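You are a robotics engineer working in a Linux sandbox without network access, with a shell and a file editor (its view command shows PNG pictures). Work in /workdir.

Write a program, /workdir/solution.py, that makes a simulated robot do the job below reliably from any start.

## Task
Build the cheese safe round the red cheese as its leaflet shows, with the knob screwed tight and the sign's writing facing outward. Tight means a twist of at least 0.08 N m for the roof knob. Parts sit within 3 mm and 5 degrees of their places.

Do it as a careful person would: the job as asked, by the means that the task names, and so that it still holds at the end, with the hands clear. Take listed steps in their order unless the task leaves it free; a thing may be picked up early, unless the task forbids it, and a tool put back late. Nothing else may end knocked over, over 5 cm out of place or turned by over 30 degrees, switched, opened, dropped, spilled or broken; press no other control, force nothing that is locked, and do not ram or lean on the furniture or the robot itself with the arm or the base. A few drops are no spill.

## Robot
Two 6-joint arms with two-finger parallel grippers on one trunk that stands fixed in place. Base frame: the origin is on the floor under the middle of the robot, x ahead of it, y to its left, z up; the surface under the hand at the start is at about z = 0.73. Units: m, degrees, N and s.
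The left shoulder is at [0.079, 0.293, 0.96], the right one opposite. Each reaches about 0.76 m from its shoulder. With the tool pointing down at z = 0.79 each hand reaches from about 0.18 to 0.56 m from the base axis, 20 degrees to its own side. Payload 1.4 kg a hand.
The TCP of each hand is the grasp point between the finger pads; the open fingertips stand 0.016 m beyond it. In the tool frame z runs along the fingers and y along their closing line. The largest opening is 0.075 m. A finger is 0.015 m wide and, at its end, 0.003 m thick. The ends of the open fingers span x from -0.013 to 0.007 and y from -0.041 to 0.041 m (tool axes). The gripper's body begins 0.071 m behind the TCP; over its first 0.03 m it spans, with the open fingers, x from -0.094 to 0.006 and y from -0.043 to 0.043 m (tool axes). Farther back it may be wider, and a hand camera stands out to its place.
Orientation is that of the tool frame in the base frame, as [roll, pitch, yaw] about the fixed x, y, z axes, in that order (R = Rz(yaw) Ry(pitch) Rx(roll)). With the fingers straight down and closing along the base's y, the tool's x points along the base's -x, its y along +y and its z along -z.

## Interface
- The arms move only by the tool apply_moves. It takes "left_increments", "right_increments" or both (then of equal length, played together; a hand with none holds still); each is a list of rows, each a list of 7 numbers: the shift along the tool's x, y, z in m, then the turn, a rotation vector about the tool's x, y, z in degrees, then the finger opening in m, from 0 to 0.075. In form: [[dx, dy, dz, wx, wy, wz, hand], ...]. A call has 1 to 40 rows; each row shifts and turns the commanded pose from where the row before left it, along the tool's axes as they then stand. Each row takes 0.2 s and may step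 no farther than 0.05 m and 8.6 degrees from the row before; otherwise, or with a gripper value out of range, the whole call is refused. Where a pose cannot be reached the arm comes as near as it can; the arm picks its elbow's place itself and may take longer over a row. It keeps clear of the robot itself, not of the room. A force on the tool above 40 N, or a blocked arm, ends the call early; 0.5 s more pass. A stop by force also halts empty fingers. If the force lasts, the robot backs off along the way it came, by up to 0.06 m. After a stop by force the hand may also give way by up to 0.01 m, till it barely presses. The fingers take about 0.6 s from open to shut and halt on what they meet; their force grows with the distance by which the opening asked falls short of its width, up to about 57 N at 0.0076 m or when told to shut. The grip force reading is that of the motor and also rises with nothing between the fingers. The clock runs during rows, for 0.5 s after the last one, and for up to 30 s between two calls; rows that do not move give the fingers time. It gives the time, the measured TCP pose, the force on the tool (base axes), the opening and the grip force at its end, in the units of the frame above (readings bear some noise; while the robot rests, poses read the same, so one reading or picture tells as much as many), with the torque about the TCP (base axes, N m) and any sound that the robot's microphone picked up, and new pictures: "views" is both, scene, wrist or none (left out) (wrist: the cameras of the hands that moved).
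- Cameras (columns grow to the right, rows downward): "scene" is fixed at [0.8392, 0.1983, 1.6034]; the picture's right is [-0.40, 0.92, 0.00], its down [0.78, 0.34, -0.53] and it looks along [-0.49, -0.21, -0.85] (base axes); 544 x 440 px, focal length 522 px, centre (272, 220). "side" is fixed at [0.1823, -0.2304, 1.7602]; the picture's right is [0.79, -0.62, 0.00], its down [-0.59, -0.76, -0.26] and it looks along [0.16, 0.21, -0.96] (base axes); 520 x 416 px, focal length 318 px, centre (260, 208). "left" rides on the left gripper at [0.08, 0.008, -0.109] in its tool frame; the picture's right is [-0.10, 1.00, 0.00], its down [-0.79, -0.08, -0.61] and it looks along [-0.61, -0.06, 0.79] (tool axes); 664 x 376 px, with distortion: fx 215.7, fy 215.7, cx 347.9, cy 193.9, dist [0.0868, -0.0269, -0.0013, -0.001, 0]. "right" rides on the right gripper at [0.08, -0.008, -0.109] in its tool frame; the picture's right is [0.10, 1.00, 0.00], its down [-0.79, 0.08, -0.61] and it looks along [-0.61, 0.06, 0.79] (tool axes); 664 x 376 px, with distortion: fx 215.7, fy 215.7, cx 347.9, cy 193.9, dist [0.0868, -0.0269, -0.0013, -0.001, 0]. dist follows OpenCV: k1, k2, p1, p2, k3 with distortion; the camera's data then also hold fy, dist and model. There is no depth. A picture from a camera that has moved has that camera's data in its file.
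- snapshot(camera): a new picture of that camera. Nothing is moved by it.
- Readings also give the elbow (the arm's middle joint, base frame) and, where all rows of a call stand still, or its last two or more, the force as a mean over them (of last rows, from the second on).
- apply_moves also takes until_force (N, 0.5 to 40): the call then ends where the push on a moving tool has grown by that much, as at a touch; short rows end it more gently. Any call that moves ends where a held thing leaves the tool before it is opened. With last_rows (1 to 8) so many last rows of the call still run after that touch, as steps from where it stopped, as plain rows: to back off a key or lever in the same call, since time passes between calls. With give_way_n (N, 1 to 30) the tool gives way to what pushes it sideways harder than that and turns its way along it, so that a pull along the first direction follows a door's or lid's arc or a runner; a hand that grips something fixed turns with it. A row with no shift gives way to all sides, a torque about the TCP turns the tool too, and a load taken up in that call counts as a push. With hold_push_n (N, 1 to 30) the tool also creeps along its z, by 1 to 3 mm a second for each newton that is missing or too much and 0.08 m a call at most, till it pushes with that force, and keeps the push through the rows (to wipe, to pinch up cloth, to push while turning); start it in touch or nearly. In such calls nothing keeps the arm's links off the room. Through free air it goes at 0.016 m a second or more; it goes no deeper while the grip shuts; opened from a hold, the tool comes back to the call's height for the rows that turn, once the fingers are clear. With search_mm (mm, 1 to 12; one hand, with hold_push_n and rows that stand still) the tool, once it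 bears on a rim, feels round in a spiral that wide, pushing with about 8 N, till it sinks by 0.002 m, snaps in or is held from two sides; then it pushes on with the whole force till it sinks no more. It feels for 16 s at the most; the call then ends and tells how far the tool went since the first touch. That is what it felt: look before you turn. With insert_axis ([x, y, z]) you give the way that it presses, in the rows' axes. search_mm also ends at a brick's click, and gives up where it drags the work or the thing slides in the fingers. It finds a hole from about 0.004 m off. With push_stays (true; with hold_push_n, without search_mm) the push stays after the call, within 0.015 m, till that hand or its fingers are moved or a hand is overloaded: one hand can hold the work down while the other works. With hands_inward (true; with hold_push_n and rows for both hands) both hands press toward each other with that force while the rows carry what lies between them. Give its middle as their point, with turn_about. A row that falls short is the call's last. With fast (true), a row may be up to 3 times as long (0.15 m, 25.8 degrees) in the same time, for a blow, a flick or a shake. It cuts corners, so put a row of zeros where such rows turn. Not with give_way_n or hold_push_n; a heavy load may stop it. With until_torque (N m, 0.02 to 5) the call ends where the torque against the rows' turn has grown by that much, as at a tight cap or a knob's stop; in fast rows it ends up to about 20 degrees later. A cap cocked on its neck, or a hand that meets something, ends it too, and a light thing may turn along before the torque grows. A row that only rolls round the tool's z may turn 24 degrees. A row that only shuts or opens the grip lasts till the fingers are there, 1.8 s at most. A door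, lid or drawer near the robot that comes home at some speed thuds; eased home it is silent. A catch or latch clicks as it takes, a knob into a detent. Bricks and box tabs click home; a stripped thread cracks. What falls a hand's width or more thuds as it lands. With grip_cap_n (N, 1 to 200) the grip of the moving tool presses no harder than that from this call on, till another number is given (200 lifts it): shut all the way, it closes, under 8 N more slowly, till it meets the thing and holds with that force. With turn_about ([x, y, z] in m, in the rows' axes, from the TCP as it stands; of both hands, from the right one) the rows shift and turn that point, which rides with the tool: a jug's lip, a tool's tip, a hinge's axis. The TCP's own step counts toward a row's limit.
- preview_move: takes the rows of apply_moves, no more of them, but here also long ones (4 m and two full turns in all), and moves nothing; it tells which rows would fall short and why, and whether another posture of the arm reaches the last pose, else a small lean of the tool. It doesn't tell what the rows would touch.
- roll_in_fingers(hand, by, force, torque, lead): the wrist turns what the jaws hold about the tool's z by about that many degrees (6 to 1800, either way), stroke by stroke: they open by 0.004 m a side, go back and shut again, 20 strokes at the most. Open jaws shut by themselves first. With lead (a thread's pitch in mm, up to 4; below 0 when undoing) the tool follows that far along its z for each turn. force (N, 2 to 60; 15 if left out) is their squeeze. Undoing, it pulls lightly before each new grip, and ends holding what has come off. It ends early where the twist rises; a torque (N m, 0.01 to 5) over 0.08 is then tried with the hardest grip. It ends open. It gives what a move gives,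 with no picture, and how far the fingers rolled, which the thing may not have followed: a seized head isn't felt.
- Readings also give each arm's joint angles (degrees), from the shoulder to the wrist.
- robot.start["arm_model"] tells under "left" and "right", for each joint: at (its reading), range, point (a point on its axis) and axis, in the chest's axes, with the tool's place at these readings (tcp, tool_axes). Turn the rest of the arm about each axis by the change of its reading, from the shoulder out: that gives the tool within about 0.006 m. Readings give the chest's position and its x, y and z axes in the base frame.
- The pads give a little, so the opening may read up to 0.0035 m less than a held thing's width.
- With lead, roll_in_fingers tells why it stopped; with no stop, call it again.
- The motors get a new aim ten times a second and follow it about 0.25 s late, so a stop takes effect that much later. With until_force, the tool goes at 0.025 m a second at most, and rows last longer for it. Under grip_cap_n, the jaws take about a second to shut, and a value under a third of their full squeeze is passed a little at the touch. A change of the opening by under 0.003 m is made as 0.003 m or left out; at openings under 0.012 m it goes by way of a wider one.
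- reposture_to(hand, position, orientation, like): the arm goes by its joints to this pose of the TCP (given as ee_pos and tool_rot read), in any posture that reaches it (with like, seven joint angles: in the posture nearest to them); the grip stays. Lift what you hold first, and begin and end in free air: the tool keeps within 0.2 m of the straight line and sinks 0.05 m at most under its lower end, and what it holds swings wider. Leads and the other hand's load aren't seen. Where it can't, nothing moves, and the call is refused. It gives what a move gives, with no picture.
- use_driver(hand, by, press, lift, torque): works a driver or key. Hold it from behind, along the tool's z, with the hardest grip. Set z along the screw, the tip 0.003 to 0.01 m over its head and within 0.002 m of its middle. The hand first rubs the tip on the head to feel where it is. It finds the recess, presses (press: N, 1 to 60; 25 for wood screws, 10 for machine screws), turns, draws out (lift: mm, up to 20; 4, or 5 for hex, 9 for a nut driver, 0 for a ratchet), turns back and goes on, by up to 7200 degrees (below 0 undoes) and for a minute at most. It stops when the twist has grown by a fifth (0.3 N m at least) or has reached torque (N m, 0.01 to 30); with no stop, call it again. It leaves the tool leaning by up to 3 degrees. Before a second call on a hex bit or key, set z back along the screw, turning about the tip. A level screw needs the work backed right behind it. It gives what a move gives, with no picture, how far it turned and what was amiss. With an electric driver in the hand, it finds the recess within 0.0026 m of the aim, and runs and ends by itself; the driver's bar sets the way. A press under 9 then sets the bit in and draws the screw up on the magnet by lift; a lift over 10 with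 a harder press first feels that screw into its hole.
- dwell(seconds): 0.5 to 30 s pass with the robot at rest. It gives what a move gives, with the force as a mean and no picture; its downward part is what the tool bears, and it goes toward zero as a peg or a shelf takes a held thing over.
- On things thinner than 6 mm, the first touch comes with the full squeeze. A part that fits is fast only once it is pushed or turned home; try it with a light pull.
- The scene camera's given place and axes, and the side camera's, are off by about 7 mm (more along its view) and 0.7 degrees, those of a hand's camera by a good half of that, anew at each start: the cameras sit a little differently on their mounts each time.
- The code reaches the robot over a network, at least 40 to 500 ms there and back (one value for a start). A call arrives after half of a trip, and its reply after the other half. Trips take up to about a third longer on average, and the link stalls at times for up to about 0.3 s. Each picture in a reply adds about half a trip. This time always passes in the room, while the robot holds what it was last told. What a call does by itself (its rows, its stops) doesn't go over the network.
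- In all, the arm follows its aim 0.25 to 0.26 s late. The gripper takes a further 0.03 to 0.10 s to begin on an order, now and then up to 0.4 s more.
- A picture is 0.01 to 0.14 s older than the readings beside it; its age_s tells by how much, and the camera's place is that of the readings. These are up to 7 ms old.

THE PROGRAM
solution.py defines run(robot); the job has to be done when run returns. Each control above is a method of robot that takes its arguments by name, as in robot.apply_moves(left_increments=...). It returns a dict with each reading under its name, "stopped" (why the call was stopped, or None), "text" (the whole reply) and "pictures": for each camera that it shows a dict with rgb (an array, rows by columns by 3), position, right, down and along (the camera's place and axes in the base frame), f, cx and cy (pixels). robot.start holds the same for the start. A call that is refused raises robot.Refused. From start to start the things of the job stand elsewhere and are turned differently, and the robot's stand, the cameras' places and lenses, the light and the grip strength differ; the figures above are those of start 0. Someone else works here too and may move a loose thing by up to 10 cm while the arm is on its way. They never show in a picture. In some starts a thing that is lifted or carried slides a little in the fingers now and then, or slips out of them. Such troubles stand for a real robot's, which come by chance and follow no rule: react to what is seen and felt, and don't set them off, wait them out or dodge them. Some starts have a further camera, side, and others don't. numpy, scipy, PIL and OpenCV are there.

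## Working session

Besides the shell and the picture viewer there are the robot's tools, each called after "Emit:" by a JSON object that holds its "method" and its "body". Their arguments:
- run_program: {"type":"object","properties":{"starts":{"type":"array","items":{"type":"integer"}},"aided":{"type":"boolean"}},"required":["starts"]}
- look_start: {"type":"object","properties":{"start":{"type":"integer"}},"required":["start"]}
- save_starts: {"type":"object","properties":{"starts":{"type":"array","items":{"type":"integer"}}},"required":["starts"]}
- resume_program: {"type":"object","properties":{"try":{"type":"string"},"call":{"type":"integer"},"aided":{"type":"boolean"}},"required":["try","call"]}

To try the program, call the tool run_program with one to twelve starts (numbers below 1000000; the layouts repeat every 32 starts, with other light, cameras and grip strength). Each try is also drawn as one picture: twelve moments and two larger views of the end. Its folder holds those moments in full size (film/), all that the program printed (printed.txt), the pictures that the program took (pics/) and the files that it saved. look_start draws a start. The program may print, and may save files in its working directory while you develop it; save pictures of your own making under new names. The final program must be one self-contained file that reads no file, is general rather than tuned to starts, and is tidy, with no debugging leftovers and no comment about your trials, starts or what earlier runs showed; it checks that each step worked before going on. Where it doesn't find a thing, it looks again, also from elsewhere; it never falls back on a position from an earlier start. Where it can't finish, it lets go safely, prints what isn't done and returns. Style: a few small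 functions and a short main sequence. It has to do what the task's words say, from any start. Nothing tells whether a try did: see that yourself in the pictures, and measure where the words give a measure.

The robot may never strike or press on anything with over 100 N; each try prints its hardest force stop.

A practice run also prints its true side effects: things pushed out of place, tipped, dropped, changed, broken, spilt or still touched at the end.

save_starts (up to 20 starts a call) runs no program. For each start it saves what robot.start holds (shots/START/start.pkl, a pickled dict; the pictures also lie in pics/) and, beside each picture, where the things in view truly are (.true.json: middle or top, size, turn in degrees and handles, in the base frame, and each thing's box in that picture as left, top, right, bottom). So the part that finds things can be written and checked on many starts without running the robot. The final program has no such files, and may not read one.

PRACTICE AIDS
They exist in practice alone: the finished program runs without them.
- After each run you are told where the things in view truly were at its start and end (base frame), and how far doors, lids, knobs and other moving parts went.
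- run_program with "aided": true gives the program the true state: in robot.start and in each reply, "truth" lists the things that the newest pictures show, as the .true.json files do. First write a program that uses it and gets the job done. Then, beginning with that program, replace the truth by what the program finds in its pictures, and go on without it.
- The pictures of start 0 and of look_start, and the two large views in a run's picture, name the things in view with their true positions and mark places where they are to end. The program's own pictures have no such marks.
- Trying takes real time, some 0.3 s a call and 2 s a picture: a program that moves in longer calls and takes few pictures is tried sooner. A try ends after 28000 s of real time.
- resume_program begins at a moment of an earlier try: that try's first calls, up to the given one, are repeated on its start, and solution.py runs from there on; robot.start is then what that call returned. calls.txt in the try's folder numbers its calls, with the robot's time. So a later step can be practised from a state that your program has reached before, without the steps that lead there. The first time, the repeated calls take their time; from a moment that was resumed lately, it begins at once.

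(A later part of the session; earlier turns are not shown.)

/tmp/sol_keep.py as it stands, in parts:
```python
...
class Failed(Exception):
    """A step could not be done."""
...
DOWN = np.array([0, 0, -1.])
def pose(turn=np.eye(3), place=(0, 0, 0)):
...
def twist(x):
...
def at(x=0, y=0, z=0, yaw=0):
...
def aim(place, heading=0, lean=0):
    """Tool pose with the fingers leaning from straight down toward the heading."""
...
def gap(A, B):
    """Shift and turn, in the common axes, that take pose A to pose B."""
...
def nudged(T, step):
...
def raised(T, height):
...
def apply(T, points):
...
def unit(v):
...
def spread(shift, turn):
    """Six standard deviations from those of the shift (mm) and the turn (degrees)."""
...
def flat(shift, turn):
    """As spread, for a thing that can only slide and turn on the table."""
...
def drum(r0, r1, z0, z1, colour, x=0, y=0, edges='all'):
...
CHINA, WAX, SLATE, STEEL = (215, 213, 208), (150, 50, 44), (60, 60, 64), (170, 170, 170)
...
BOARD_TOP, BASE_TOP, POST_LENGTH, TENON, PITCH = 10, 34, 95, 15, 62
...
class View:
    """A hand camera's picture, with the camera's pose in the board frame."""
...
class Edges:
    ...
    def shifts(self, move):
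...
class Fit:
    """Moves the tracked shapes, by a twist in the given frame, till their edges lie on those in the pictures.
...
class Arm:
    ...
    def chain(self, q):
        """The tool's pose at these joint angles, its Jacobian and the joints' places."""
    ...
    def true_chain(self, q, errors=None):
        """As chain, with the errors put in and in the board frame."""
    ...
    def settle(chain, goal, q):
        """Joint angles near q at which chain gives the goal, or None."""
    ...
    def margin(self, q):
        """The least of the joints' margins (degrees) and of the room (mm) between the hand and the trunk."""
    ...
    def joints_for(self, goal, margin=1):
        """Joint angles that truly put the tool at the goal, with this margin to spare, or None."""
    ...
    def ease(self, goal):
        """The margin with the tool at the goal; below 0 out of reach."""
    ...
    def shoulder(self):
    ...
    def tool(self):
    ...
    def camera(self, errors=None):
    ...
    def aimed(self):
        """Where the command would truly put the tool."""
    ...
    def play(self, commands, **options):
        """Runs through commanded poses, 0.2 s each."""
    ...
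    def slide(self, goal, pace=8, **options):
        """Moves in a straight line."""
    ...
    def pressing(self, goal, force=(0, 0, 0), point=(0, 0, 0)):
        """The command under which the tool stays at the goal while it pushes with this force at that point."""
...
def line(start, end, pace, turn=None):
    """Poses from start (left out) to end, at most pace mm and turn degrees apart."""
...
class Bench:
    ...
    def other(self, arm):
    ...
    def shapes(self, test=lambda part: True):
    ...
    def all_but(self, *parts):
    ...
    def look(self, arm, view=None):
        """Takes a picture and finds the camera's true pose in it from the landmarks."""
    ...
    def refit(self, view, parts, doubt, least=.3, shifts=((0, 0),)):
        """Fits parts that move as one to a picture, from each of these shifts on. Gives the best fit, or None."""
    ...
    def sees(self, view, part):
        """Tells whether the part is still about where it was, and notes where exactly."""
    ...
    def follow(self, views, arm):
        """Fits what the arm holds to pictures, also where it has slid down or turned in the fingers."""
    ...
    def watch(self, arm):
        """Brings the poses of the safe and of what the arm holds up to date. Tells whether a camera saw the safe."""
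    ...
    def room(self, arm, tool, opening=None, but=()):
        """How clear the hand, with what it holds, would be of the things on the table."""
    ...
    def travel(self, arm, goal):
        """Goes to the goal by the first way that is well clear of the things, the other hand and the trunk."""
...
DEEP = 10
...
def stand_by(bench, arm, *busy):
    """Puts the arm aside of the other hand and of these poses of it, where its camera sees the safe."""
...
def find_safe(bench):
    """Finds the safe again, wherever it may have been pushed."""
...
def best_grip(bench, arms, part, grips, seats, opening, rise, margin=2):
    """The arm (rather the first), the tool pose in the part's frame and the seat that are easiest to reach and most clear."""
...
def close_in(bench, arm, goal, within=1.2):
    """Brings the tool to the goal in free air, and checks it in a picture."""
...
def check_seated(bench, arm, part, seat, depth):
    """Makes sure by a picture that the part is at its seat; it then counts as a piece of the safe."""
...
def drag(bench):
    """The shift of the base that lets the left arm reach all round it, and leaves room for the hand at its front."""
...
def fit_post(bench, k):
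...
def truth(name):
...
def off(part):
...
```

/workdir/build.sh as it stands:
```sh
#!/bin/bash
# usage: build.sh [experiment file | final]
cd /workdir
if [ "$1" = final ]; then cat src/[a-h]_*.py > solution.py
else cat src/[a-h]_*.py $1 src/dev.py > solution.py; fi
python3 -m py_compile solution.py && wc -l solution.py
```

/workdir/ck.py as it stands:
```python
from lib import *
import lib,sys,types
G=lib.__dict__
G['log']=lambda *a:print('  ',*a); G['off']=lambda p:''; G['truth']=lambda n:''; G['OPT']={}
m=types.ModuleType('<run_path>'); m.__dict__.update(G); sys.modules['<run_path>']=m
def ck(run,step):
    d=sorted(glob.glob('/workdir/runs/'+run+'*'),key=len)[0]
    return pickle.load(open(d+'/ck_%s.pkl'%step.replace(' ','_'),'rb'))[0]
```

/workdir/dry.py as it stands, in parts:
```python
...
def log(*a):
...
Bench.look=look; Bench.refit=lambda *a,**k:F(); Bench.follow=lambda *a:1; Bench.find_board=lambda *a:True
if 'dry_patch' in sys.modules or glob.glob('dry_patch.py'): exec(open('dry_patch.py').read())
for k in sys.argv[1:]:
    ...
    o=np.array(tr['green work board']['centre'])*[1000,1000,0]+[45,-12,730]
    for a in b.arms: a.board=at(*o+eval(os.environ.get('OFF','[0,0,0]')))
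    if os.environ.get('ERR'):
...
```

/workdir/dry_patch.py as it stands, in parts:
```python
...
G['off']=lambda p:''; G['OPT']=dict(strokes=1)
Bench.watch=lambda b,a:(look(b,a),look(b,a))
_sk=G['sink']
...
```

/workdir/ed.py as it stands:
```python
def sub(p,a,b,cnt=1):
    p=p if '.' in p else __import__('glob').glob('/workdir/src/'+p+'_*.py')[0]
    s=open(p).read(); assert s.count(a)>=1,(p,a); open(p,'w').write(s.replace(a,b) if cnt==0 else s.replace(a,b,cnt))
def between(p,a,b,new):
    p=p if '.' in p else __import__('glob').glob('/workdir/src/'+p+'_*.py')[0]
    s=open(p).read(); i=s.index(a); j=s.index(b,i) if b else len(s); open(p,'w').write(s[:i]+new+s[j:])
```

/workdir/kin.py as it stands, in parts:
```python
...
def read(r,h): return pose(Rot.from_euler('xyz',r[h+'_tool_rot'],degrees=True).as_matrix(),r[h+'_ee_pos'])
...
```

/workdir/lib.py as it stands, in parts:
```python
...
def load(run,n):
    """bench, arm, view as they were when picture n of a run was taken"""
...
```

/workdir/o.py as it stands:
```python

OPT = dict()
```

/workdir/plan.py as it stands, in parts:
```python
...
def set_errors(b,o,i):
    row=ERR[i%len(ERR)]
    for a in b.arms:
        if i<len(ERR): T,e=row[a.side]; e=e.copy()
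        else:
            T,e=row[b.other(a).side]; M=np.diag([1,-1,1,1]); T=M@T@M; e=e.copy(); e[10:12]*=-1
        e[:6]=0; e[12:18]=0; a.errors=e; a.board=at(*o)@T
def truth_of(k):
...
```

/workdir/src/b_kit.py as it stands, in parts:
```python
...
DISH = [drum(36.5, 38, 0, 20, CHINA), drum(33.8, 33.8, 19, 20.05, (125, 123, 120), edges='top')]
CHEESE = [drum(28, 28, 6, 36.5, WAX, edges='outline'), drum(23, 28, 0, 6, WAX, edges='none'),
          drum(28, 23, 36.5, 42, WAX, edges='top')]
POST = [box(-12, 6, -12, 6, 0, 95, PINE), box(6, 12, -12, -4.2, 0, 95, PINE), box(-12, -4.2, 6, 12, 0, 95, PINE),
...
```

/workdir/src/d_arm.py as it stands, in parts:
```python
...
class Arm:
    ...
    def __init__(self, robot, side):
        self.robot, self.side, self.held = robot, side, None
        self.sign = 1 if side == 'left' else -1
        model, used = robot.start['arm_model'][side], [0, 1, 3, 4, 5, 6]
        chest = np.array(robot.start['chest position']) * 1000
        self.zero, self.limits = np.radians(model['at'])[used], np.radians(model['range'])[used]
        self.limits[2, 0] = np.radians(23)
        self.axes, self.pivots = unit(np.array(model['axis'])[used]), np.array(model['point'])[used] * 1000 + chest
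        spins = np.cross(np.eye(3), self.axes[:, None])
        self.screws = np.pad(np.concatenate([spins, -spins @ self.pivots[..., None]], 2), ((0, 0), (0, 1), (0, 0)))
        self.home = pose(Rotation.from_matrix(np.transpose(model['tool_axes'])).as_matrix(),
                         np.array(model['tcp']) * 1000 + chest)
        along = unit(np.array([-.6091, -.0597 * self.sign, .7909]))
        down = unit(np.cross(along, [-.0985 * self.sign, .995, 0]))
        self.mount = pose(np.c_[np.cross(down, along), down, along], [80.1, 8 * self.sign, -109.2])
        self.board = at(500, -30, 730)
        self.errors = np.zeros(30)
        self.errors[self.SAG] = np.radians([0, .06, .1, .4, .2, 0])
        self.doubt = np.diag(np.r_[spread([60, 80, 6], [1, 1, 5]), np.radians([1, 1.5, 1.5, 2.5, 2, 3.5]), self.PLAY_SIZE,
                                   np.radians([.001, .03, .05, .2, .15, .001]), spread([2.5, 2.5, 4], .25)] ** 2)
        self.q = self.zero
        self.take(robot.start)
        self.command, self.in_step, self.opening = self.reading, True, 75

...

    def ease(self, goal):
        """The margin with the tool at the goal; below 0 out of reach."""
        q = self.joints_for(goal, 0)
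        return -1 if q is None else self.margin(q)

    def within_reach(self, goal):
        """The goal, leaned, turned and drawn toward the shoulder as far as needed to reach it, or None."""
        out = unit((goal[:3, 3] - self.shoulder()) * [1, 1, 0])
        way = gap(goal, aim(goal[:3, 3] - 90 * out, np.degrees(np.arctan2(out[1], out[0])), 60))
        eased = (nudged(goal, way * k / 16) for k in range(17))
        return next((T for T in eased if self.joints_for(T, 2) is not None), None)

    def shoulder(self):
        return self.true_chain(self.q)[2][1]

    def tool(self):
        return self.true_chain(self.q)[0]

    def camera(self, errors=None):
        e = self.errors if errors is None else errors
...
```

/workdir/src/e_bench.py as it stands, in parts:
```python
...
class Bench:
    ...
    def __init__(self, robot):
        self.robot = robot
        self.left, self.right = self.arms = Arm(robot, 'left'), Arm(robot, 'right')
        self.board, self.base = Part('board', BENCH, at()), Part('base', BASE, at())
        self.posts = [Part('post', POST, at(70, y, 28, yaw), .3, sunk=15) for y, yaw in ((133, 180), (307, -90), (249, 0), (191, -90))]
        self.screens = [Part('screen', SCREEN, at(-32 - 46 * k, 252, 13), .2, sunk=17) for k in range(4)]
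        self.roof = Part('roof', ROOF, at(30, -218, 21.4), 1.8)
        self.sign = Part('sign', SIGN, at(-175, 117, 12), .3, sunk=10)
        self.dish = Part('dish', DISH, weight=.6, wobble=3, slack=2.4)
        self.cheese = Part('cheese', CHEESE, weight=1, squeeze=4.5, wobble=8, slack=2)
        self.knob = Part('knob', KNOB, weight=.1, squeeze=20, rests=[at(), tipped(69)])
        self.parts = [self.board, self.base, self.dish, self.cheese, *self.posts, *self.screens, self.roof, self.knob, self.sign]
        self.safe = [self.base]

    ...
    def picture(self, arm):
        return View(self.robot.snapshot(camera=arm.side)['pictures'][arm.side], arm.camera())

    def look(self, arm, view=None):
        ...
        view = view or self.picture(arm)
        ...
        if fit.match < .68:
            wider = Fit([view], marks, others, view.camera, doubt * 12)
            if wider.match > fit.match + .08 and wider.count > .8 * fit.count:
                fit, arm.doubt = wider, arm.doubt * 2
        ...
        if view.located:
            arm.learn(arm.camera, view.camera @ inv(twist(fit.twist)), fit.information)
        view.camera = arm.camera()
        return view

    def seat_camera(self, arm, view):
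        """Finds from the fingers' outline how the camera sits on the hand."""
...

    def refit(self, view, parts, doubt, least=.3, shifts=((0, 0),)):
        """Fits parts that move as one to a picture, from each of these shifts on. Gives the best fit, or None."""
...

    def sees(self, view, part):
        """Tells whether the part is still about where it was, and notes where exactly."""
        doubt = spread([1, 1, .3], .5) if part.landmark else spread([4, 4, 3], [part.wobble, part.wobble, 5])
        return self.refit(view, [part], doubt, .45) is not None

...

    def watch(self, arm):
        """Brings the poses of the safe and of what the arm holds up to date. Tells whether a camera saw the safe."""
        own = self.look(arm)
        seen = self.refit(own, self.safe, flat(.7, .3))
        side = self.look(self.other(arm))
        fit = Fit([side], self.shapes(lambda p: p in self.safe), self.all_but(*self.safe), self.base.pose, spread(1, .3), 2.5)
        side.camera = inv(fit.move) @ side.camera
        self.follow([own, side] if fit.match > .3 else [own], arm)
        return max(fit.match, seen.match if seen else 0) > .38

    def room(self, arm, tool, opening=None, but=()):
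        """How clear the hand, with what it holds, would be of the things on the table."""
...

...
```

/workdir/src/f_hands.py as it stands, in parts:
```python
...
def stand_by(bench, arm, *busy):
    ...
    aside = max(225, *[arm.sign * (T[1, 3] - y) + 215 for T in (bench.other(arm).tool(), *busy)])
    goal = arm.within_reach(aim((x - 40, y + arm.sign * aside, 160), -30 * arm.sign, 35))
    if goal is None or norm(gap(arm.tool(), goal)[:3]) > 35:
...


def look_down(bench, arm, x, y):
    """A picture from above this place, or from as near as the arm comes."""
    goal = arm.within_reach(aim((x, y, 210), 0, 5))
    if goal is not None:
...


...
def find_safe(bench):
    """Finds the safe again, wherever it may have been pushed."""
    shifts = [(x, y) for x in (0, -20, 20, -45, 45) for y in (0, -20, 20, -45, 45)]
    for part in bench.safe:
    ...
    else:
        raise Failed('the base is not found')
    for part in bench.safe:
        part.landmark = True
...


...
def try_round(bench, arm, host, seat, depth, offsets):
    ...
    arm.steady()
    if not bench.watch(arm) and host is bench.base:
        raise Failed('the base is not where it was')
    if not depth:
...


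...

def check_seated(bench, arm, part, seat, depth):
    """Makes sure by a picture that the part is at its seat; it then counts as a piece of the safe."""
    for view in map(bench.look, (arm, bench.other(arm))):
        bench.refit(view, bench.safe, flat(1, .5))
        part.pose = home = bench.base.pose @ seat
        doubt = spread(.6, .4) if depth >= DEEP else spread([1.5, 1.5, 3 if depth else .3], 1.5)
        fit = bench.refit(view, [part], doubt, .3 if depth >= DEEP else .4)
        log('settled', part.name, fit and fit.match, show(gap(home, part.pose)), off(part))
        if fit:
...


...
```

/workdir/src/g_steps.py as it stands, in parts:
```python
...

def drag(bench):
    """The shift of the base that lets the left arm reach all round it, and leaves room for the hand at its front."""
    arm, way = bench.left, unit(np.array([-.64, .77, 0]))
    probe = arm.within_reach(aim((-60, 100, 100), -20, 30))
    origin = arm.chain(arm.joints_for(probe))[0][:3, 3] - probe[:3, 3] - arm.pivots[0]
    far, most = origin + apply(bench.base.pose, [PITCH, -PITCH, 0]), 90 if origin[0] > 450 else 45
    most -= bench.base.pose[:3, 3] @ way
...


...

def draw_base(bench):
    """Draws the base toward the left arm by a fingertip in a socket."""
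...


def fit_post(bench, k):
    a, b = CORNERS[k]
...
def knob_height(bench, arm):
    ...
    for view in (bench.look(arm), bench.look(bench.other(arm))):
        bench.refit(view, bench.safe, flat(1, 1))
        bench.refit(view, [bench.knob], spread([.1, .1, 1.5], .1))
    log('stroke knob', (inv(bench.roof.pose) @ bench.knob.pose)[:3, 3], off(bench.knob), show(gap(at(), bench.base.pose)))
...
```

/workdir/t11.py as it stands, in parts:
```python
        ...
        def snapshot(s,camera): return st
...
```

```bash
cd /workdir; export OMP_NUM_THREADS=1; python3 t41.py | grep -v "no shot" | tail -16 | sed 's/  */ /g'
```

```text
runs/027_start32 left given [-0.53 -0.1 0.03 0.11 0.05 -0.13] seat [-3.82 0.43 11.19 -0.18 -0.04 -0.01]
runs/027_start32 right given [ 0.61 0.45 0.12 0.07 0.04 -0.06] seat [ 2.05 0.67 -3.87 -0.55 0.29 0.23]
runs/027_start54 left given [-0.21 0.18 -0.08 -0.01 -0.04 -0.19] seat [-0.96 3.97 5.43 -0.03 -0.15 -0.24]
runs/027_start54 right given [-0.11 -0.25 -0.2 0.01 0.02 -0.02] seat [-2.25 2.44 7.26 -0.01 -0.33 -0.11]
runs/028_start35 left given [ 0.04 0.44 -0.04 -0.04 -0.01 -0.07] seat [ 2.69 1.37 -3.44 -0.15 0.11 -0.02]
runs/028_start35 right given [-0.17 -0.02 0.29 -0.09 -0.06 0.06] seat [-3.35 -2.31 12.67 -0.32 0.3 0.3 ]
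runs/028_start41 left given [ 0.11 0.17 0.07 -0.01 0. 0.07] seat [-0.8 2.18 -3.56 -0.18 -0.1 -0.13]
runs/028_start41 right given [-0.14 0.28 1.68 -0.01 -0.06 0.14] seat [ 0.9 -3.53 -9.13 -0.31 0.3 0.29]
runs/028_start63 left given [-0.05 -0.02 -0.27 0.08 0.02 0.03] seat [-0.7 1.52 0.7 -0.04 -0.12 -0.07]
runs/028_start63 right given [-0.17 0.31 5.81 0.11 0.11 0.13] seat [ 4.47 -3.16 -9.44 0.09 -0.02 -0.21]
runs/029_start37 left given [-0.28 -0.16 -0.2 0.06 -0.08 -0.1 ] seat [ 2.88 2.49 2.67 0.12 0.11 -0.19]
runs/029_start37 right given [ 0.87 -0.33 -0.44 0.05 -0.07 -0.05] seat [ 0.76 1.22 10.79 -0.17 0.05 0.15]
runs/029_start63 left given [-0.05 -0.02 -0.27 0.08 0.02 0.03] seat [-1.05 1.72 0.55 0.06 0.01 -0.01]
runs/029_start63 right given [-0.17 0.31 5.81 0.11 0.11 0.13] seat [ 4.23 -3.23 -9.6 0.07 0.08 -0.16]
runs/029_start95 left given [-0.37 -0.31 -0.03 -0.01 0.11 -0.09] seat [-2.41 2.1 -1.13 0.06 0.21 0.07]
runs/029_start95 right given [0.62 0.33 0.16 0.02 0.04 0.01] seat [ 5.29 2.36 7.9 -0.23 -0.14 0.14]
```

```bash
cd /workdir; export OMP_NUM_THREADS=1; cp -r src src_v8; python3 ce.py 02[7-9] | sed 's/  */ /g' | cut -c1-210; python3 t33.py
```

```text
027_start32 chee[-2.5 -0.3 0.2 -0.3] draw[-1. -1.5 0. -1. ] post[-0.5 -2. 0.5 -1. ] scre[-0.5 -2. 0.5 -1. ] roof[-0.5 -2. 0.5 -1. ] scre[ 0.5 -2. 1.5 -1. ] sign[ 0.2 -2. 1.2 -1. ]
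027_start33 chee[-0.5 1. 0.5 0. ] draw[ 0.5 0.1 0.5 -0.4] post[ 1.5 -0.8 0.5 -0.8] scre[ 1.5 -0.8 0.5 -0.8] roof[ 1.5 -0.8 0.5 -0.8] scre[ 1.5 -0.8 0.5 -0.8] sign[ 1.5 -0.8 0.5 -0.8]
027_start35 
027_start36 chee[-0.5 0. 0.5 0. ] draw[ 0. -1. 1. -0.5] post[ 0.5 -2. 1.5 -1. ] scre[-0.5 -2. 0.5 -1. ] roof[-0.5 -2. 0.5 -1. ] scre[-0.5 -2. 0.5 -1. ] sign[-0.5 -2. 0.5 -1. ]
027_start42 chee[ 0.5 0. -0.5 1. ] draw[ 1. -1. 0. 0.5] post[ 1.5 -2. 0.5 0. ] scre[ 1.5 -2. 0.5 0. ]
027_start54 chee[0.5 0. 0.5 0. ] draw[ 1. -1.5 1. -0.5] post[ 1.5 -3. 1.5 -1. ] scre[ 2.5 -2. 1.5 0. ] roof[ 2.5 -2. 1.5 0. ] scre[ 1.5 -2.7 0.5 -0.7] sign[ 1.5 -2.3 0.5 -0.3]
027_start58 chee[-1.5 0. -0.5 1. ] draw[ 0. -1.4 0.5 -0.4] post[ 0.5 -2.8 0.5 -1.8] scre[ 0.5 -2.8 0.5 -1.8] roof[ 0.5 -2.8 0.5 -1.8] scre[ 0.5 -2.8 0.5 -1.8] sign[ 0.5 -2.8 0.5 -1.8]
027_start60 chee[-1.2 0.7 -1.2 1. ] post[-0.5 0. -1.5 1. ] scre[-0.5 0. -1.5 1. ] roof[-0.5 0. -1.5 1. ] scre[-0.5 0. -1.5 1. ] sign[-0.5 0. -1.5 1. ]
028_start35 chee[ 0.5 -0.8 1.5 -1.8] post[ 0.5 -0.8 1.5 -1.8] scre[ 0.8 -0.8 1.5 -1.8] roof[ 1.5 -0.8 1.5 -1.8] scre[ 1.5 -0.8 1.5 -1.8] sign[ 1.5 -0.8 1.5 -1.8]
028_start39 chee[ 1.2 2.2 -0.5 -1.8] post[ 0.5 0.2 -0.5 -1.8] scre[ 0.5 0.2 -0.5 -1.8] roof[ 0.5 0.2 -0.5 -1.8] scre[ 0.5 0.2 -0.5 -1.8] sign[ 0.5 0.2 -0.5 -1.8]
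028_start41 chee[ 0.8 0.7 0.5 -2. ] post[-1.5 0.3 0.5 -1.7] scre[-1.5 1. 0.5 -1. ] roof[-1.5 1. 0.5 -1. ] scre[-1.5 1. 0.5 -1. ] sign[-1.5 1. 0.5 -1. ]
028_start42 chee[ 0.5 -0.8 1.5 -0.8] post[ 0.5 -0.8 1.5 -0.8] scre[ 0.5 -0.8 1.5 -0.8] roof[ 0.5 -0.8 1.5 -0.8] scre[ 0.5 -0.8 1.5 -0.8] sign[ 0.5 -0.8 1.5 -0.8]
028_start44 chee[-0.5 -1. 1.5 -2. ] post[-1.5 -1. 0.5 -2. ] scre[-1.5 -1. 0.5 -2. ] roof[-1.5 -1. 0.5 -2. ] scre[-1.5 -1. 0.5 -2. ] sign[-1.5 -1. 0.5 -2. ]
028_start48 chee[-0.5 -0.8 0.5 -1.8] post[-0.5 -0.8 0.5 -1.8] scre[-0.5 0.2 0.5 -0.8] roof[-0.5 0.2 0.5 -0.8] scre[-0.5 -0.8 0.5 -1.8] sign[-0.5 -0.8 0.5 -1.8]
028_start51 chee[ 0.5 1.3 0.2 -2. ] post[ 0.5 0. -0.5 -1.7] scre[ 0.2 0. -0.8 -1. ] roof[-0.5 0. -1.5 -1. ] scre[-0.2 0.2 -1.2 -0.8] sign[-0.5 0.2 -1.5 -0.8]
028_start63 chee[-1.5 -1.5 1.2 -1.2] post[-0.5 -0.8 0.5 -1.8] scre[-0.5 -0.8 0.5 -1.8] roof[-0.5 -0.8 0.5 -1.8]
029_start34 chee[ 1.2 -2.7 0.8 -1.3] post[ 1.5 -2. -0.5 -2. ] scre[ 1.2 -2. -0.8 -2. ] roof[ 0.5 -2. -1.5 -2. ] scre[ 0.5 -2. -1.5 -2. ] sign[ 0.5 -2. -1.5 -2. ]
029_start37 chee[-1.5 -0.7 0.2 -1. ] post[-1.5 0. -0.5 -1. ] scre[-1.5 0. -0.5 -1. ] roof[-1.5 0. -0.5 -1. ] scre[-1.5 0. -0.5 -1. ] sign[-1.5 0. -0.5 -1. ]
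029_start45 chee[ 0.5 -1.2 1.5 -1.2] post[ 0.5 -1.2 1.5 -1.2] scre[ 0.5 -1.2 1.5 -1.2] roof[ 0.5 -1.2 1.5 -1.2] scre[ 0.5 -1.2 1.5 -1.2] sign[ 0.2 -1.2 1.2 -1.2]
029_start48 chee[-0.2 -0.2 1.5 -0.8] post[-0.5 -0.8 1.5 -0.8] scre[-0.5 -0.8 1.5 -0.8] roof[-0.8 -0.8 1.2 -0.8] scre[-0.8 -0.8 1.2 -0.8] sign[-0.8 -0.8 1.2 -0.8]
029_start55 chee[3.2 3. 0.8 0. ] post[ 1.5 -1. 1.5 0. ] scre[ 1.5 -1. 1.5 0. ] roof[ 1.5 -1. 1.5 0. ] scre[ 1.5 -1. 1.5 0. ] sign[ 1.5 -1. 1.5 0. ]
029_start63 chee[ 2.2 -0.5 0.5 -0.2] post[ 1.5 0.8 1.5 -1.2] scre[ 1.5 0.8 1.5 -1.2] roof[ 1.5 0.8 1.5 -1.2] scre[ 1.5 0.9 1.5 -1.1] sign[ 1.5 1. 1.5 -1. ]
029_start80 
029_start95 chee[-0.5 -2.8 0.2 -1.8] post[-0.5 -2.8 -0.5 -1.8] scre[-0.5 -2.8 0.5 -1.8] roof[-0.5 -2.8 0.5 -1.8] scre[-0.5 -2.8 0.5 -1.8] sign[-0.5 -2.8 0.5 -1.8]
41
now mean [-0.89 -0.05 -0.08  0.84] sd [1.08 0.47 0.06] max 3.0
free mean [-0.11 -0.07 -1.05  0.84] sd [1.02 0.51 0.86] max 2.0
notilt mean [-0.89 -0.06 -0.09  0.84] sd [1.07 0.48 0.07] max 3.0
{'zt': 41} mean [-0.48 -0.05 -0.05  0.83] sd [1.47 0.48 0.05] max 3.2
{'rt': 22} mean [-0.61 -0.05 -0.06  0.83] sd [1.37 0.48 0.05] max 3.2
{'rt': 21} mean [-0.36 -0.02 -0.04  0.83] sd [1.5  0.47 0.05] max 3.2
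{'rt': 24} mean [-1.14 -0.02 -0.11  0.46] sd [1.06 0.58 0.1 ] max 3.0
{'zs': 35} mean [-0.1  -0.01 -0.04  0.47] sd [0.91 0.63 0.09] max 1.9
{'zs': 35, 'zt': 41} mean [ 0.05 -0.02  0.02  0.83] sd [1.06 0.51 0.08] max 2.1
{'r': 27.5} mean [-0.85  0.02 -0.02  0.82] sd [0.96 0.54 0.08] max 2.6
{'r': 27.5, 'zs': 35.5, 'rt': 22} mean [-0.15  0.1   0.02  0.79] sd [1.07 0.61 0.07] max 2.2
```

```bash
cd /workdir; export OMP_NUM_THREADS=1; cat > t42.py <<'E'
from lib import *
import lib,re
lib.log=lambda *a:None
def cheese(rt=23,zt=41,zs=35,r=28): return [drum(r, r, 6, zs, WAX, edges='outline'), drum(23, r, 0, 6, WAX, edges='none'),drum(r, rt, zs, zt, WAX, edges='top')]
R=[]
for d in sorted(glob.glob('runs/02[7-9]*')):
    L=open(d+'/dev.log').read().split('\n')
    try: TR=dict(pickle.load(open(d+'/truth.pkl','rb')))
    except Exception: continue
    i=[i for i,l in enumerate(L) if 'settled cheese' in l and 'refit:cheese' in L[i-1]]
    if not i or '027' in d and 0: continue
    i=i[-1]; n=int(L[i-1].split()[2])
    pics=[(int(l.split()[2]),l.split()[3]) for l in L if '] picture ' in l]; side=dict(pics)
    j=[k for k,l in enumerate(L) if '===== post 1' in l]
    if not j or any('===== drawing' in l for l in L[i:j[0]]): continue
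    fol=[int(l.split()[2]) for l in L[j[0]:] if 'follow' in l][1]
    m=fol if side[fol]!=side[n] else fol+1
    rel=[]
    for k in range(n,m+12):
        t={x[0]:x for x in TR.get(k,[])}
        if 'waxed cheese truckle' in t and 'cheese safe base' in t:
            a=np.radians(t['cheese safe base'][2]+90); rel.append((t['waxed cheese truckle'][1]-t['cheese safe base'][1])[:2]-10.5*np.array([np.cos(a),np.sin(a)]))
    rel=np.mean(rel,0)
    b,arm,own=load(d[5:],n); b.safe=[b.base,b.dish]; b.cheese.solids=cheese(); b.look(arm,own); b.refit(own,b.safe,flat(1,.5))
    b2,arm2,sv=load(d[5:],m); b2.look(arm2,sv)
    fit=Fit([sv],[(p.solids,p.pose) for p in (b.base,b.dish)],b2.all_but(b2.base,b2.dish),b.base.pose,spread(1,.3),2.5); sv.camera=inv(fit.move)@sv.camera
    home=b.base.pose@at(z=38); out=[]
    others=b.all_but(b.cheese)
    for views,sz in (([own],.3),([sv],.3),([own,sv],.3),([own,sv],1.5)):
        f=Fit(views,[(b.cheese.solids,home)],others,home@at(z=21),spread([1.5,1.5,sz],.5),2.5)
        out.append(f.twist[:2]-rel)
    az=[np.degrees(np.arctan2(*(home[:3,3]-v.camera[:3,3])[1::-1])) for v in (own,sv)]
    print(d[-11:],np.round(az),round(norm(gap(sv.camera,home)[:3])),*np.round(out,1)); R.append(out)
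R=np.array(R); print(R.mean(0),R.std(0))
E
python3 t42.py
```

```text
028_start35 [ -53. -133.] 149 [ 0.7 -0.2] [-0.6 -0.9] [0.1 0.1] [0.2 0.3]
028_start39 [ 157. -132.] 164 [-0.2  0.9] [-0.3  0.2] [-0.1  0.8] [0.  0.9]
028_start41 [   4. -132.] 158 [1.1 0.5] [0.5 0.4] [0.6 0.6] [0.6 0.6]
028_start42 [   2. -134.] 174 [0.3 0.3] [-0.7  0.6] [-0.4  0.9] [-0.4  0.9]
028_start44 [ 158. -134.] 166 [-0.6  0.9] [-1.   0.4] [-0.7  0.8] [-0.6  0.9]
028_start48 [ -53. -130.] 146 [-0.9  1.7] [-0.6 -0.5] [-0.2  0. ] [-0.1  0.2]
028_start51 [ -54. -135.] 167 [-0.5  0.1] [-1.1 -0.1] [-0.7  0.1] [-0.6  0.1]
028_start63 [  91. -133.] 149 [-0.1  0.6] [-1.  -0.4] [-0.6  0.1] [-0.6  0.2]
029_start34 [  94. -135.] 171 [-0.4  1.4] [-0.3 -0.4] [-0.3  0.1] [-0.3  0.2]
029_start37 [   4. -143.] 198 [0.9 0. ] [-0.5 -0.6] [-0.2 -0.3] [-0.2 -0.3]
029_start45 [ -54. -133.] 156 [-0.4  0. ] [-1.1 -0.2] [-0.7  0.3] [-0.6  0.5]
029_start48 [ 125. -132.] 147 [ 0.2 -1.6] [-0.7  0.1] [-0.7 -0. ] [-0.7 -0. ]
029_start55 [ 129. -134.] 155 [-0.6  0.2] [-1.5  1. ] [-0.6  0.2] [-0.3 -0.2]
029_start63 [  92. -132.] 155 [-0.6  0.6] [-1.6 -0.4] [-1.3 -0.1] [-1.2  0.1]
029_start95 [  61. -132.] 156 [0.6 1. ] [-0.1 -0.2] [0.1 0.2] [0.1 0.2]
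[[-0.03  0.42]
 [-0.71 -0.06]
 [-0.39  0.26]
 [-0.31  0.32]] [[0.61 0.75]
 [0.52 0.5 ]
 [0.45 0.34]
 [0.43 0.36]]
```

```bash
cd /workdir; cat > e1.py <<'E'
from ed import *
sub('b',"""CHEESE = [drum(28, 28, 6, 36.5, WAX, edges='outline'), drum(23, 28, 0, 6, WAX, edges='none'),
          drum(28, 23, 36.5, 42, WAX, edges='top')]""","""CHEESE = [drum(28, 28, 6, 35, WAX, edges='outline'), drum(23, 28, 0, 6, WAX, edges='none'),
          drum(28, 23, 35, 41, WAX, edges='top')]""")
sub('d',"        self.board = at(500, -30, 730)\n","        self.board = self.site = at(500, -30, 730)\n")
sub('d',"spread([2.5, 2.5, 4], .25)","spread([2.5, 2.5, 5], .25)")
between('d',"    def ease(self, goal):","    def shoulder(self):",'''    def ease(self, goal):
        """The margin with the tool at the goal, both as the joints read and as they truly stand; below 0 out of reach."""
        read = self.joints_for(goal, 0)
        true = None if read is None else self.settle(self.chain, self.site @ goal, read)
        return -1 if true is None else min(self.margin(read), self.margin(true))

    def within_reach(self, goal, margin=2):
        """The goal, leaned, turned and drawn toward the shoulder as far as needed to reach it, or None."""
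        out = unit((goal[:3, 3] - self.shoulder()) * [1, 1, 0])
        way = gap(goal, aim(goal[:3, 3] - 90 * out, np.degrees(np.arctan2(out[1], out[0])), 60))
        eased = (nudged(goal, way * k / 16) for k in range(17))
        return next((T for T in eased if self.ease(T) > margin), None)

    def board_place(self):
        """Where the board lies in the robot's frame, as this arm tells it."""
        q = self.settle(self.chain, aim((490, 200 * self.sign, 780), -25 * self.sign), np.radians([25, 35, 80, 45, 90, 0]))
        return self.chain(q)[0][:3, 3] - self.true_chain(q)[0][:3, 3]

''')
sub('e',"squeeze=4.5, wobble=8, slack=2)","squeeze=4.5, wobble=8, slack=1.8)")
sub('e',"""        return View(self.robot.snapshot(camera=arm.side)['pictures'][arm.side], arm.camera())
""","""        arm.play([arm.command], views='wrist')
        return View(arm.reply['pictures'][arm.side], arm.camera())
""")
sub('e',"if wider.match > fit.match + .08 and","if wider.match > max(fit.match + .08, .55) and")
sub('e',"""fit.information)
        view.camera = arm.camera()
        return view
""","""fit.information)
            self.left.site = self.right.site = at(*(self.left.board_place() + self.right.board_place()) / 2)
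        view.camera = arm.camera()
        return view
""")
between('e',"    def refit(self, view, parts","    def sees(",'''    def refit(self, views, parts, doubt, least=.3, shifts=((0, 0),), points=0):
        """Fits parts that move as one to pictures, from each of these shifts on. Gives the best fit, or None."""
        frame = at(*apply(parts[0].pose, parts[0].middle))
        fits = [(Fit(views, [(p.solids, T @ p.pose) for p in parts], self.all_but(*parts), T @ frame, doubt, 2.5), T)
                for T in (at(*shift) for shift in shifts)]
        fit, T = max(fits, key=lambda pair: pair[0].match * pair[0].count)
        if fit.match < least or fit.count < points:
            return None
        for part in parts:
            part.pose = fit.move @ T @ part.pose
        return fit

''')
sub('e',"self.refit(view, [part], doubt, .45)","self.refit([view], [part], doubt, .45)")
between('e',"    def watch(self, arm):","    def room(",'''    def watch(self, arm):
        """Brings the safe's pose up to date. Gives the hands' pictures, this one's first, and whether either shows the safe."""
        own = self.look(arm)
        seen = self.refit([own], self.safe, flat(.8, .4))
        side = self.look(self.other(arm))
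        fit = Fit([side], self.shapes(lambda p: p in self.safe), self.all_but(*self.safe), self.base.pose, spread(1, .3), 2.5)
        side.camera = inv(fit.move) @ side.camera
        return [own, side] if fit.match > .3 else [own], max(fit.match, seen.match if seen else 0) > .38

''')
sub('f',"160), -30 * arm.sign, 35))","160), -30 * arm.sign, 35), 8)")
sub('f',"arm.within_reach(aim((x, y, 210), 0, 5))","arm.within_reach(aim((x, y, 210), 0, 5), 8)")
between('f',"    shifts = [(x, y) for x in (0, -20","    else:\n        raise Failed('the base is not found')",'''    shifts = sorted(((x, y) for x in range(-110, 111, 22) for y in range(-110, 111, 22)), key=norm)
    for part in bench.safe:
        part.landmark = False
    for view in views(bench, bench.base.pose):
        if any(bench.refit([view], bench.safe, flat(6, 4), .5, some, 200) for some in (shifts[:25], shifts[25:97])):
            break
''')
sub('f',"""    if not bench.watch(arm) and host is bench.base:
""","""    pictures, seen = bench.watch(arm)
    bench.follow(pictures, arm)
    if not seen and host is bench.base:
""")
between('f',"def check_seated(","        log('settled'",'''def check_seated(bench, arm, part, seat, depth):
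    """Makes sure by pictures that the part is at its seat; it then counts as a piece of the safe."""
    pictures, _ = bench.watch(arm)
    doubt = spread(.6, .4) if depth >= DEEP else spread([1.5, 1.5, 3 if depth else .5], 1.5)
    for some in (pictures, *zip(pictures)):
        part.pose = home = bench.base.pose @ seat
        fit = bench.refit(some, [part], doubt, .3 if depth >= DEEP else .4)
''')
between('g',"def draw_base(","def fit_post(",'''def pull(arm, hook, shift):
    """Sinks the fingertip into a socket, pulls and lets go. Gives how far the socket came along."""
    way, tip = unit(shift), [0, 0, 14]
    for push in (1, 2, 3, 4):
        arm.play(line(arm.command, arm.pressing(hook, push * DOWN, apply(hook, tip)), 4))
        log('hooked', push, gap(hook, arm.tool())[:3])
        if gap(hook, arm.tool())[2] < 2:
            break
    else:
        raise Failed('the fingertip does not go into the socket')
    pulls = [arm.pressing(T, 8 * way + max(push, 1.5) * DOWN, apply(T, tip)) for T in [hook] + line(hook, at(*shift) @ hook, 5)]
    arm.play(line(arm.command, pulls[0], 4) + pulls[1:])
    moved = at(*(apply(arm.tool(), tip) - apply(hook, tip) - 3 * way)[:2])
    log('moved', moved[:2, 3])
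    arm.play(line(arm.command, arm.pressing(moved @ hook), 8))
    arm.slide(raised(arm.aimed(), 30))
    return moved


def draw_base(bench):
    """Draws the base toward the left arm by a fingertip in a socket."""
    arm, base, shift = bench.left, bench.base, drag(bench)
    log('drag', shift)
    if norm(shift) < 15:
        return
    stand_by(bench, bench.right)
    arm.opening = 0
    hooks = [aim((-PITCH, PITCH, BASE_TOP - 6), heading, lean) @ at(z=-16) for lean in range(5, 40, 5) for heading in (-45, -20)]
    hook = base.pose @ best_grip(bench, [arm], base, hooks, [at(*shift) @ base.pose], 0, 25)[1]
    bench.travel(arm, raised(hook, 22))
    close_in(bench, arm, raised(hook, 18))
    moved = pull(arm, hook, shift)
    for part in bench.safe:
        part.pose = moved @ part.pose
    bench.travel(arm, arm.within_reach(base.pose @ aim((0, 30, 150), -30, 15), 8))
    find_safe(bench)
    bench.refit([bench.look(arm)], [bench.dish], flat(1.5, .1))
    log('dish at', (inv(base.pose) @ bench.dish.pose)[:2, 3], off(bench.dish))
    if norm(drag(bench)) > 25:
        raise Failed('the base did not come along')


''')
between('g',"def drag(bench):","    far, most",'''def drag(bench):
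    """The shift of the base that lets the left arm reach all round it, and leaves room for the hand at its front."""
    arm, way = bench.left, unit(np.array([-.64, .77, 0]))
    probe = arm.within_reach(aim((-60, 100, 100), -20, 30))
    origin = arm.chain(arm.joints_for(probe))[0][:3, 3] - probe[:3, 3] - arm.pivots[0]
''')
sub('g',"""        bench.refit(view, bench.safe, flat(1, 1))
        bench.refit(view, [bench.knob],""","""        bench.refit([view], bench.safe, flat(1, 1))
        bench.refit([view], [bench.knob],""")
sub('plan.py',"e[:6]=0; e[12:18]=0; a.errors=e; a.board=at(*o)@T","e[:6]=0; e[12:18]=0; a.errors=e; a.board=at(*o)@T; a.site=at(*o)")
sub('dry.py',"for a in b.arms: a.board=at(","for a in b.arms: a.board=a.site=at(")
sub('dry_patch.py',"Bench.watch=lambda b,a:(look(b,a),look(b,a))","Bench.watch=lambda b,a:([look(b,a),look(b,a)],True)")
E
python3 e1.py; ./build.sh o.py; export OMP_NUM_THREADS=1; (python3 plan.py "[16,2]" "[0,9,13]" > /tmp/p1.txt &) ; python3 plan.py "[3,5]" "[0,9,20]" > /tmp/p2.txt; sleep 20; cat /tmp/p1.txt /tmp/p2.txt
```

```text
1547 solution.py
16 0 di:r5m27 D90 ch:r0m29 po:l60m31 po:l40m33 po:l35m33 po:l35m33 sc:l60m28 sc:l55m31 sc:l25m34 sc:l30m34 ro:r15m35 kn:r20m22 sw:r161 si:l50m27 45s
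16 9 di:r5m27 D90 ch:r10m26 po:l^65m30 po:l^45m26 po:l35m33 po:l40m33 sc:l65m27 sc:l55m31 sc:l30m34 sc:l30m34 ro:r20m35 kn:r10m23 sw:r147 si:l55m30 54s
16 13 di:r5m27 D90 ch:r0m29 po:l^65m30 po:l^45m25 po:l35m33 po:l40m33 sc:l65m26 sc:l55m31 sc:l30m34 sc:l30m34 ro:r15m35 kn:r10m23 sw:r161 si:l55m30 56s
2 0 di:r15m24 D90 ch:r20m24 po:l45m32 po:l35m33 po:l^25m34 po:l25m34 sc:l55m31 sc:l30m34 sc:l20m35 sc:l20m35 ro:r25m34 kn:l10m23 sw:l161 si:l50m23 51s
2 9 di:r25m22 D90 ch:r20m23 po:l50m32 po:l35m33 po:l35m33 po:l30m34 sc:l60m30 sc:l35m33 sc:l20m35 sc:l25m34 ro:r30m34 kn:l20m25 sw:l140 si:l55m30 40s
2 13 di:r15m24 D90 ch:r20m24 po:l50m32 po:l35m33 po:l35m33 po:l30m34 sc:l60m30 sc:l35m33 sc:l20m35 sc:l25m34 ro:r25m34 kn:l20m25 sw:l147 si:l55m30 41s
3 0 di:r5m27 D90 ch:r0m25 po:l55m31 po:l35m33 po:l^25m34 po:l30m34 sc:l60m30 sc:l40m33 sc:l20m35 sc:l25m34 ro:r20m35 kn:r20m35 sw:r147 si:l50m25 50s
3 9 di:r5m25 D90 ch:r20m24 po:l55m31 po:l40m33 po:l35m33 po:l35m33 sc:l60m30 sc:l45m32 sc:l25m34 sc:l30m34 ro:r20m35 kn:r30m34 sw:l140 si:l55m30 58s
3 20 di:r5m26 D90 ch:r20m24 po:l55m31 po:l40m33 po:l35m33 po:l35m33 sc:l60m30 sc:l40m33 sc:l25m34 sc:l30m34 ro:r20m35 kn:r30m34 sw:l140 si:l55m30 58s
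5 0 di:r25m22 kn:r0m37 D85 ch:r30m23 po:l40m33 po:l35m33 po:l^25m34 po:l25m34 sc:l50m27 sc:l25m34 sc:l15m35 sc:l20m35 ro:r35m33 kn:r40m33 sw:l182 si:r55m30 56s
5 9 di:r25m22 kn:r0m37 D90 ch:r30m23 po:l45m32 po:l35m32 po:l^25m34 po:l25m33 sc:l55m22 sc:l25m34 sc:l20m35 sc:l25m34 ro:r35m33 kn:r40m33 sw:l161 si:l55m30 52s
5 20 di:r25m22 kn:r0m37 D90 ch:r30m23 po:l45m32 po:l40m32 po:l^25m34 po:l30m34 sc:l55m20 sc:l25m34 sc:l20m35 sc:l25m34 ro:r35m33 kn:r40m33 sw:l161 si:l55m30 54s
```

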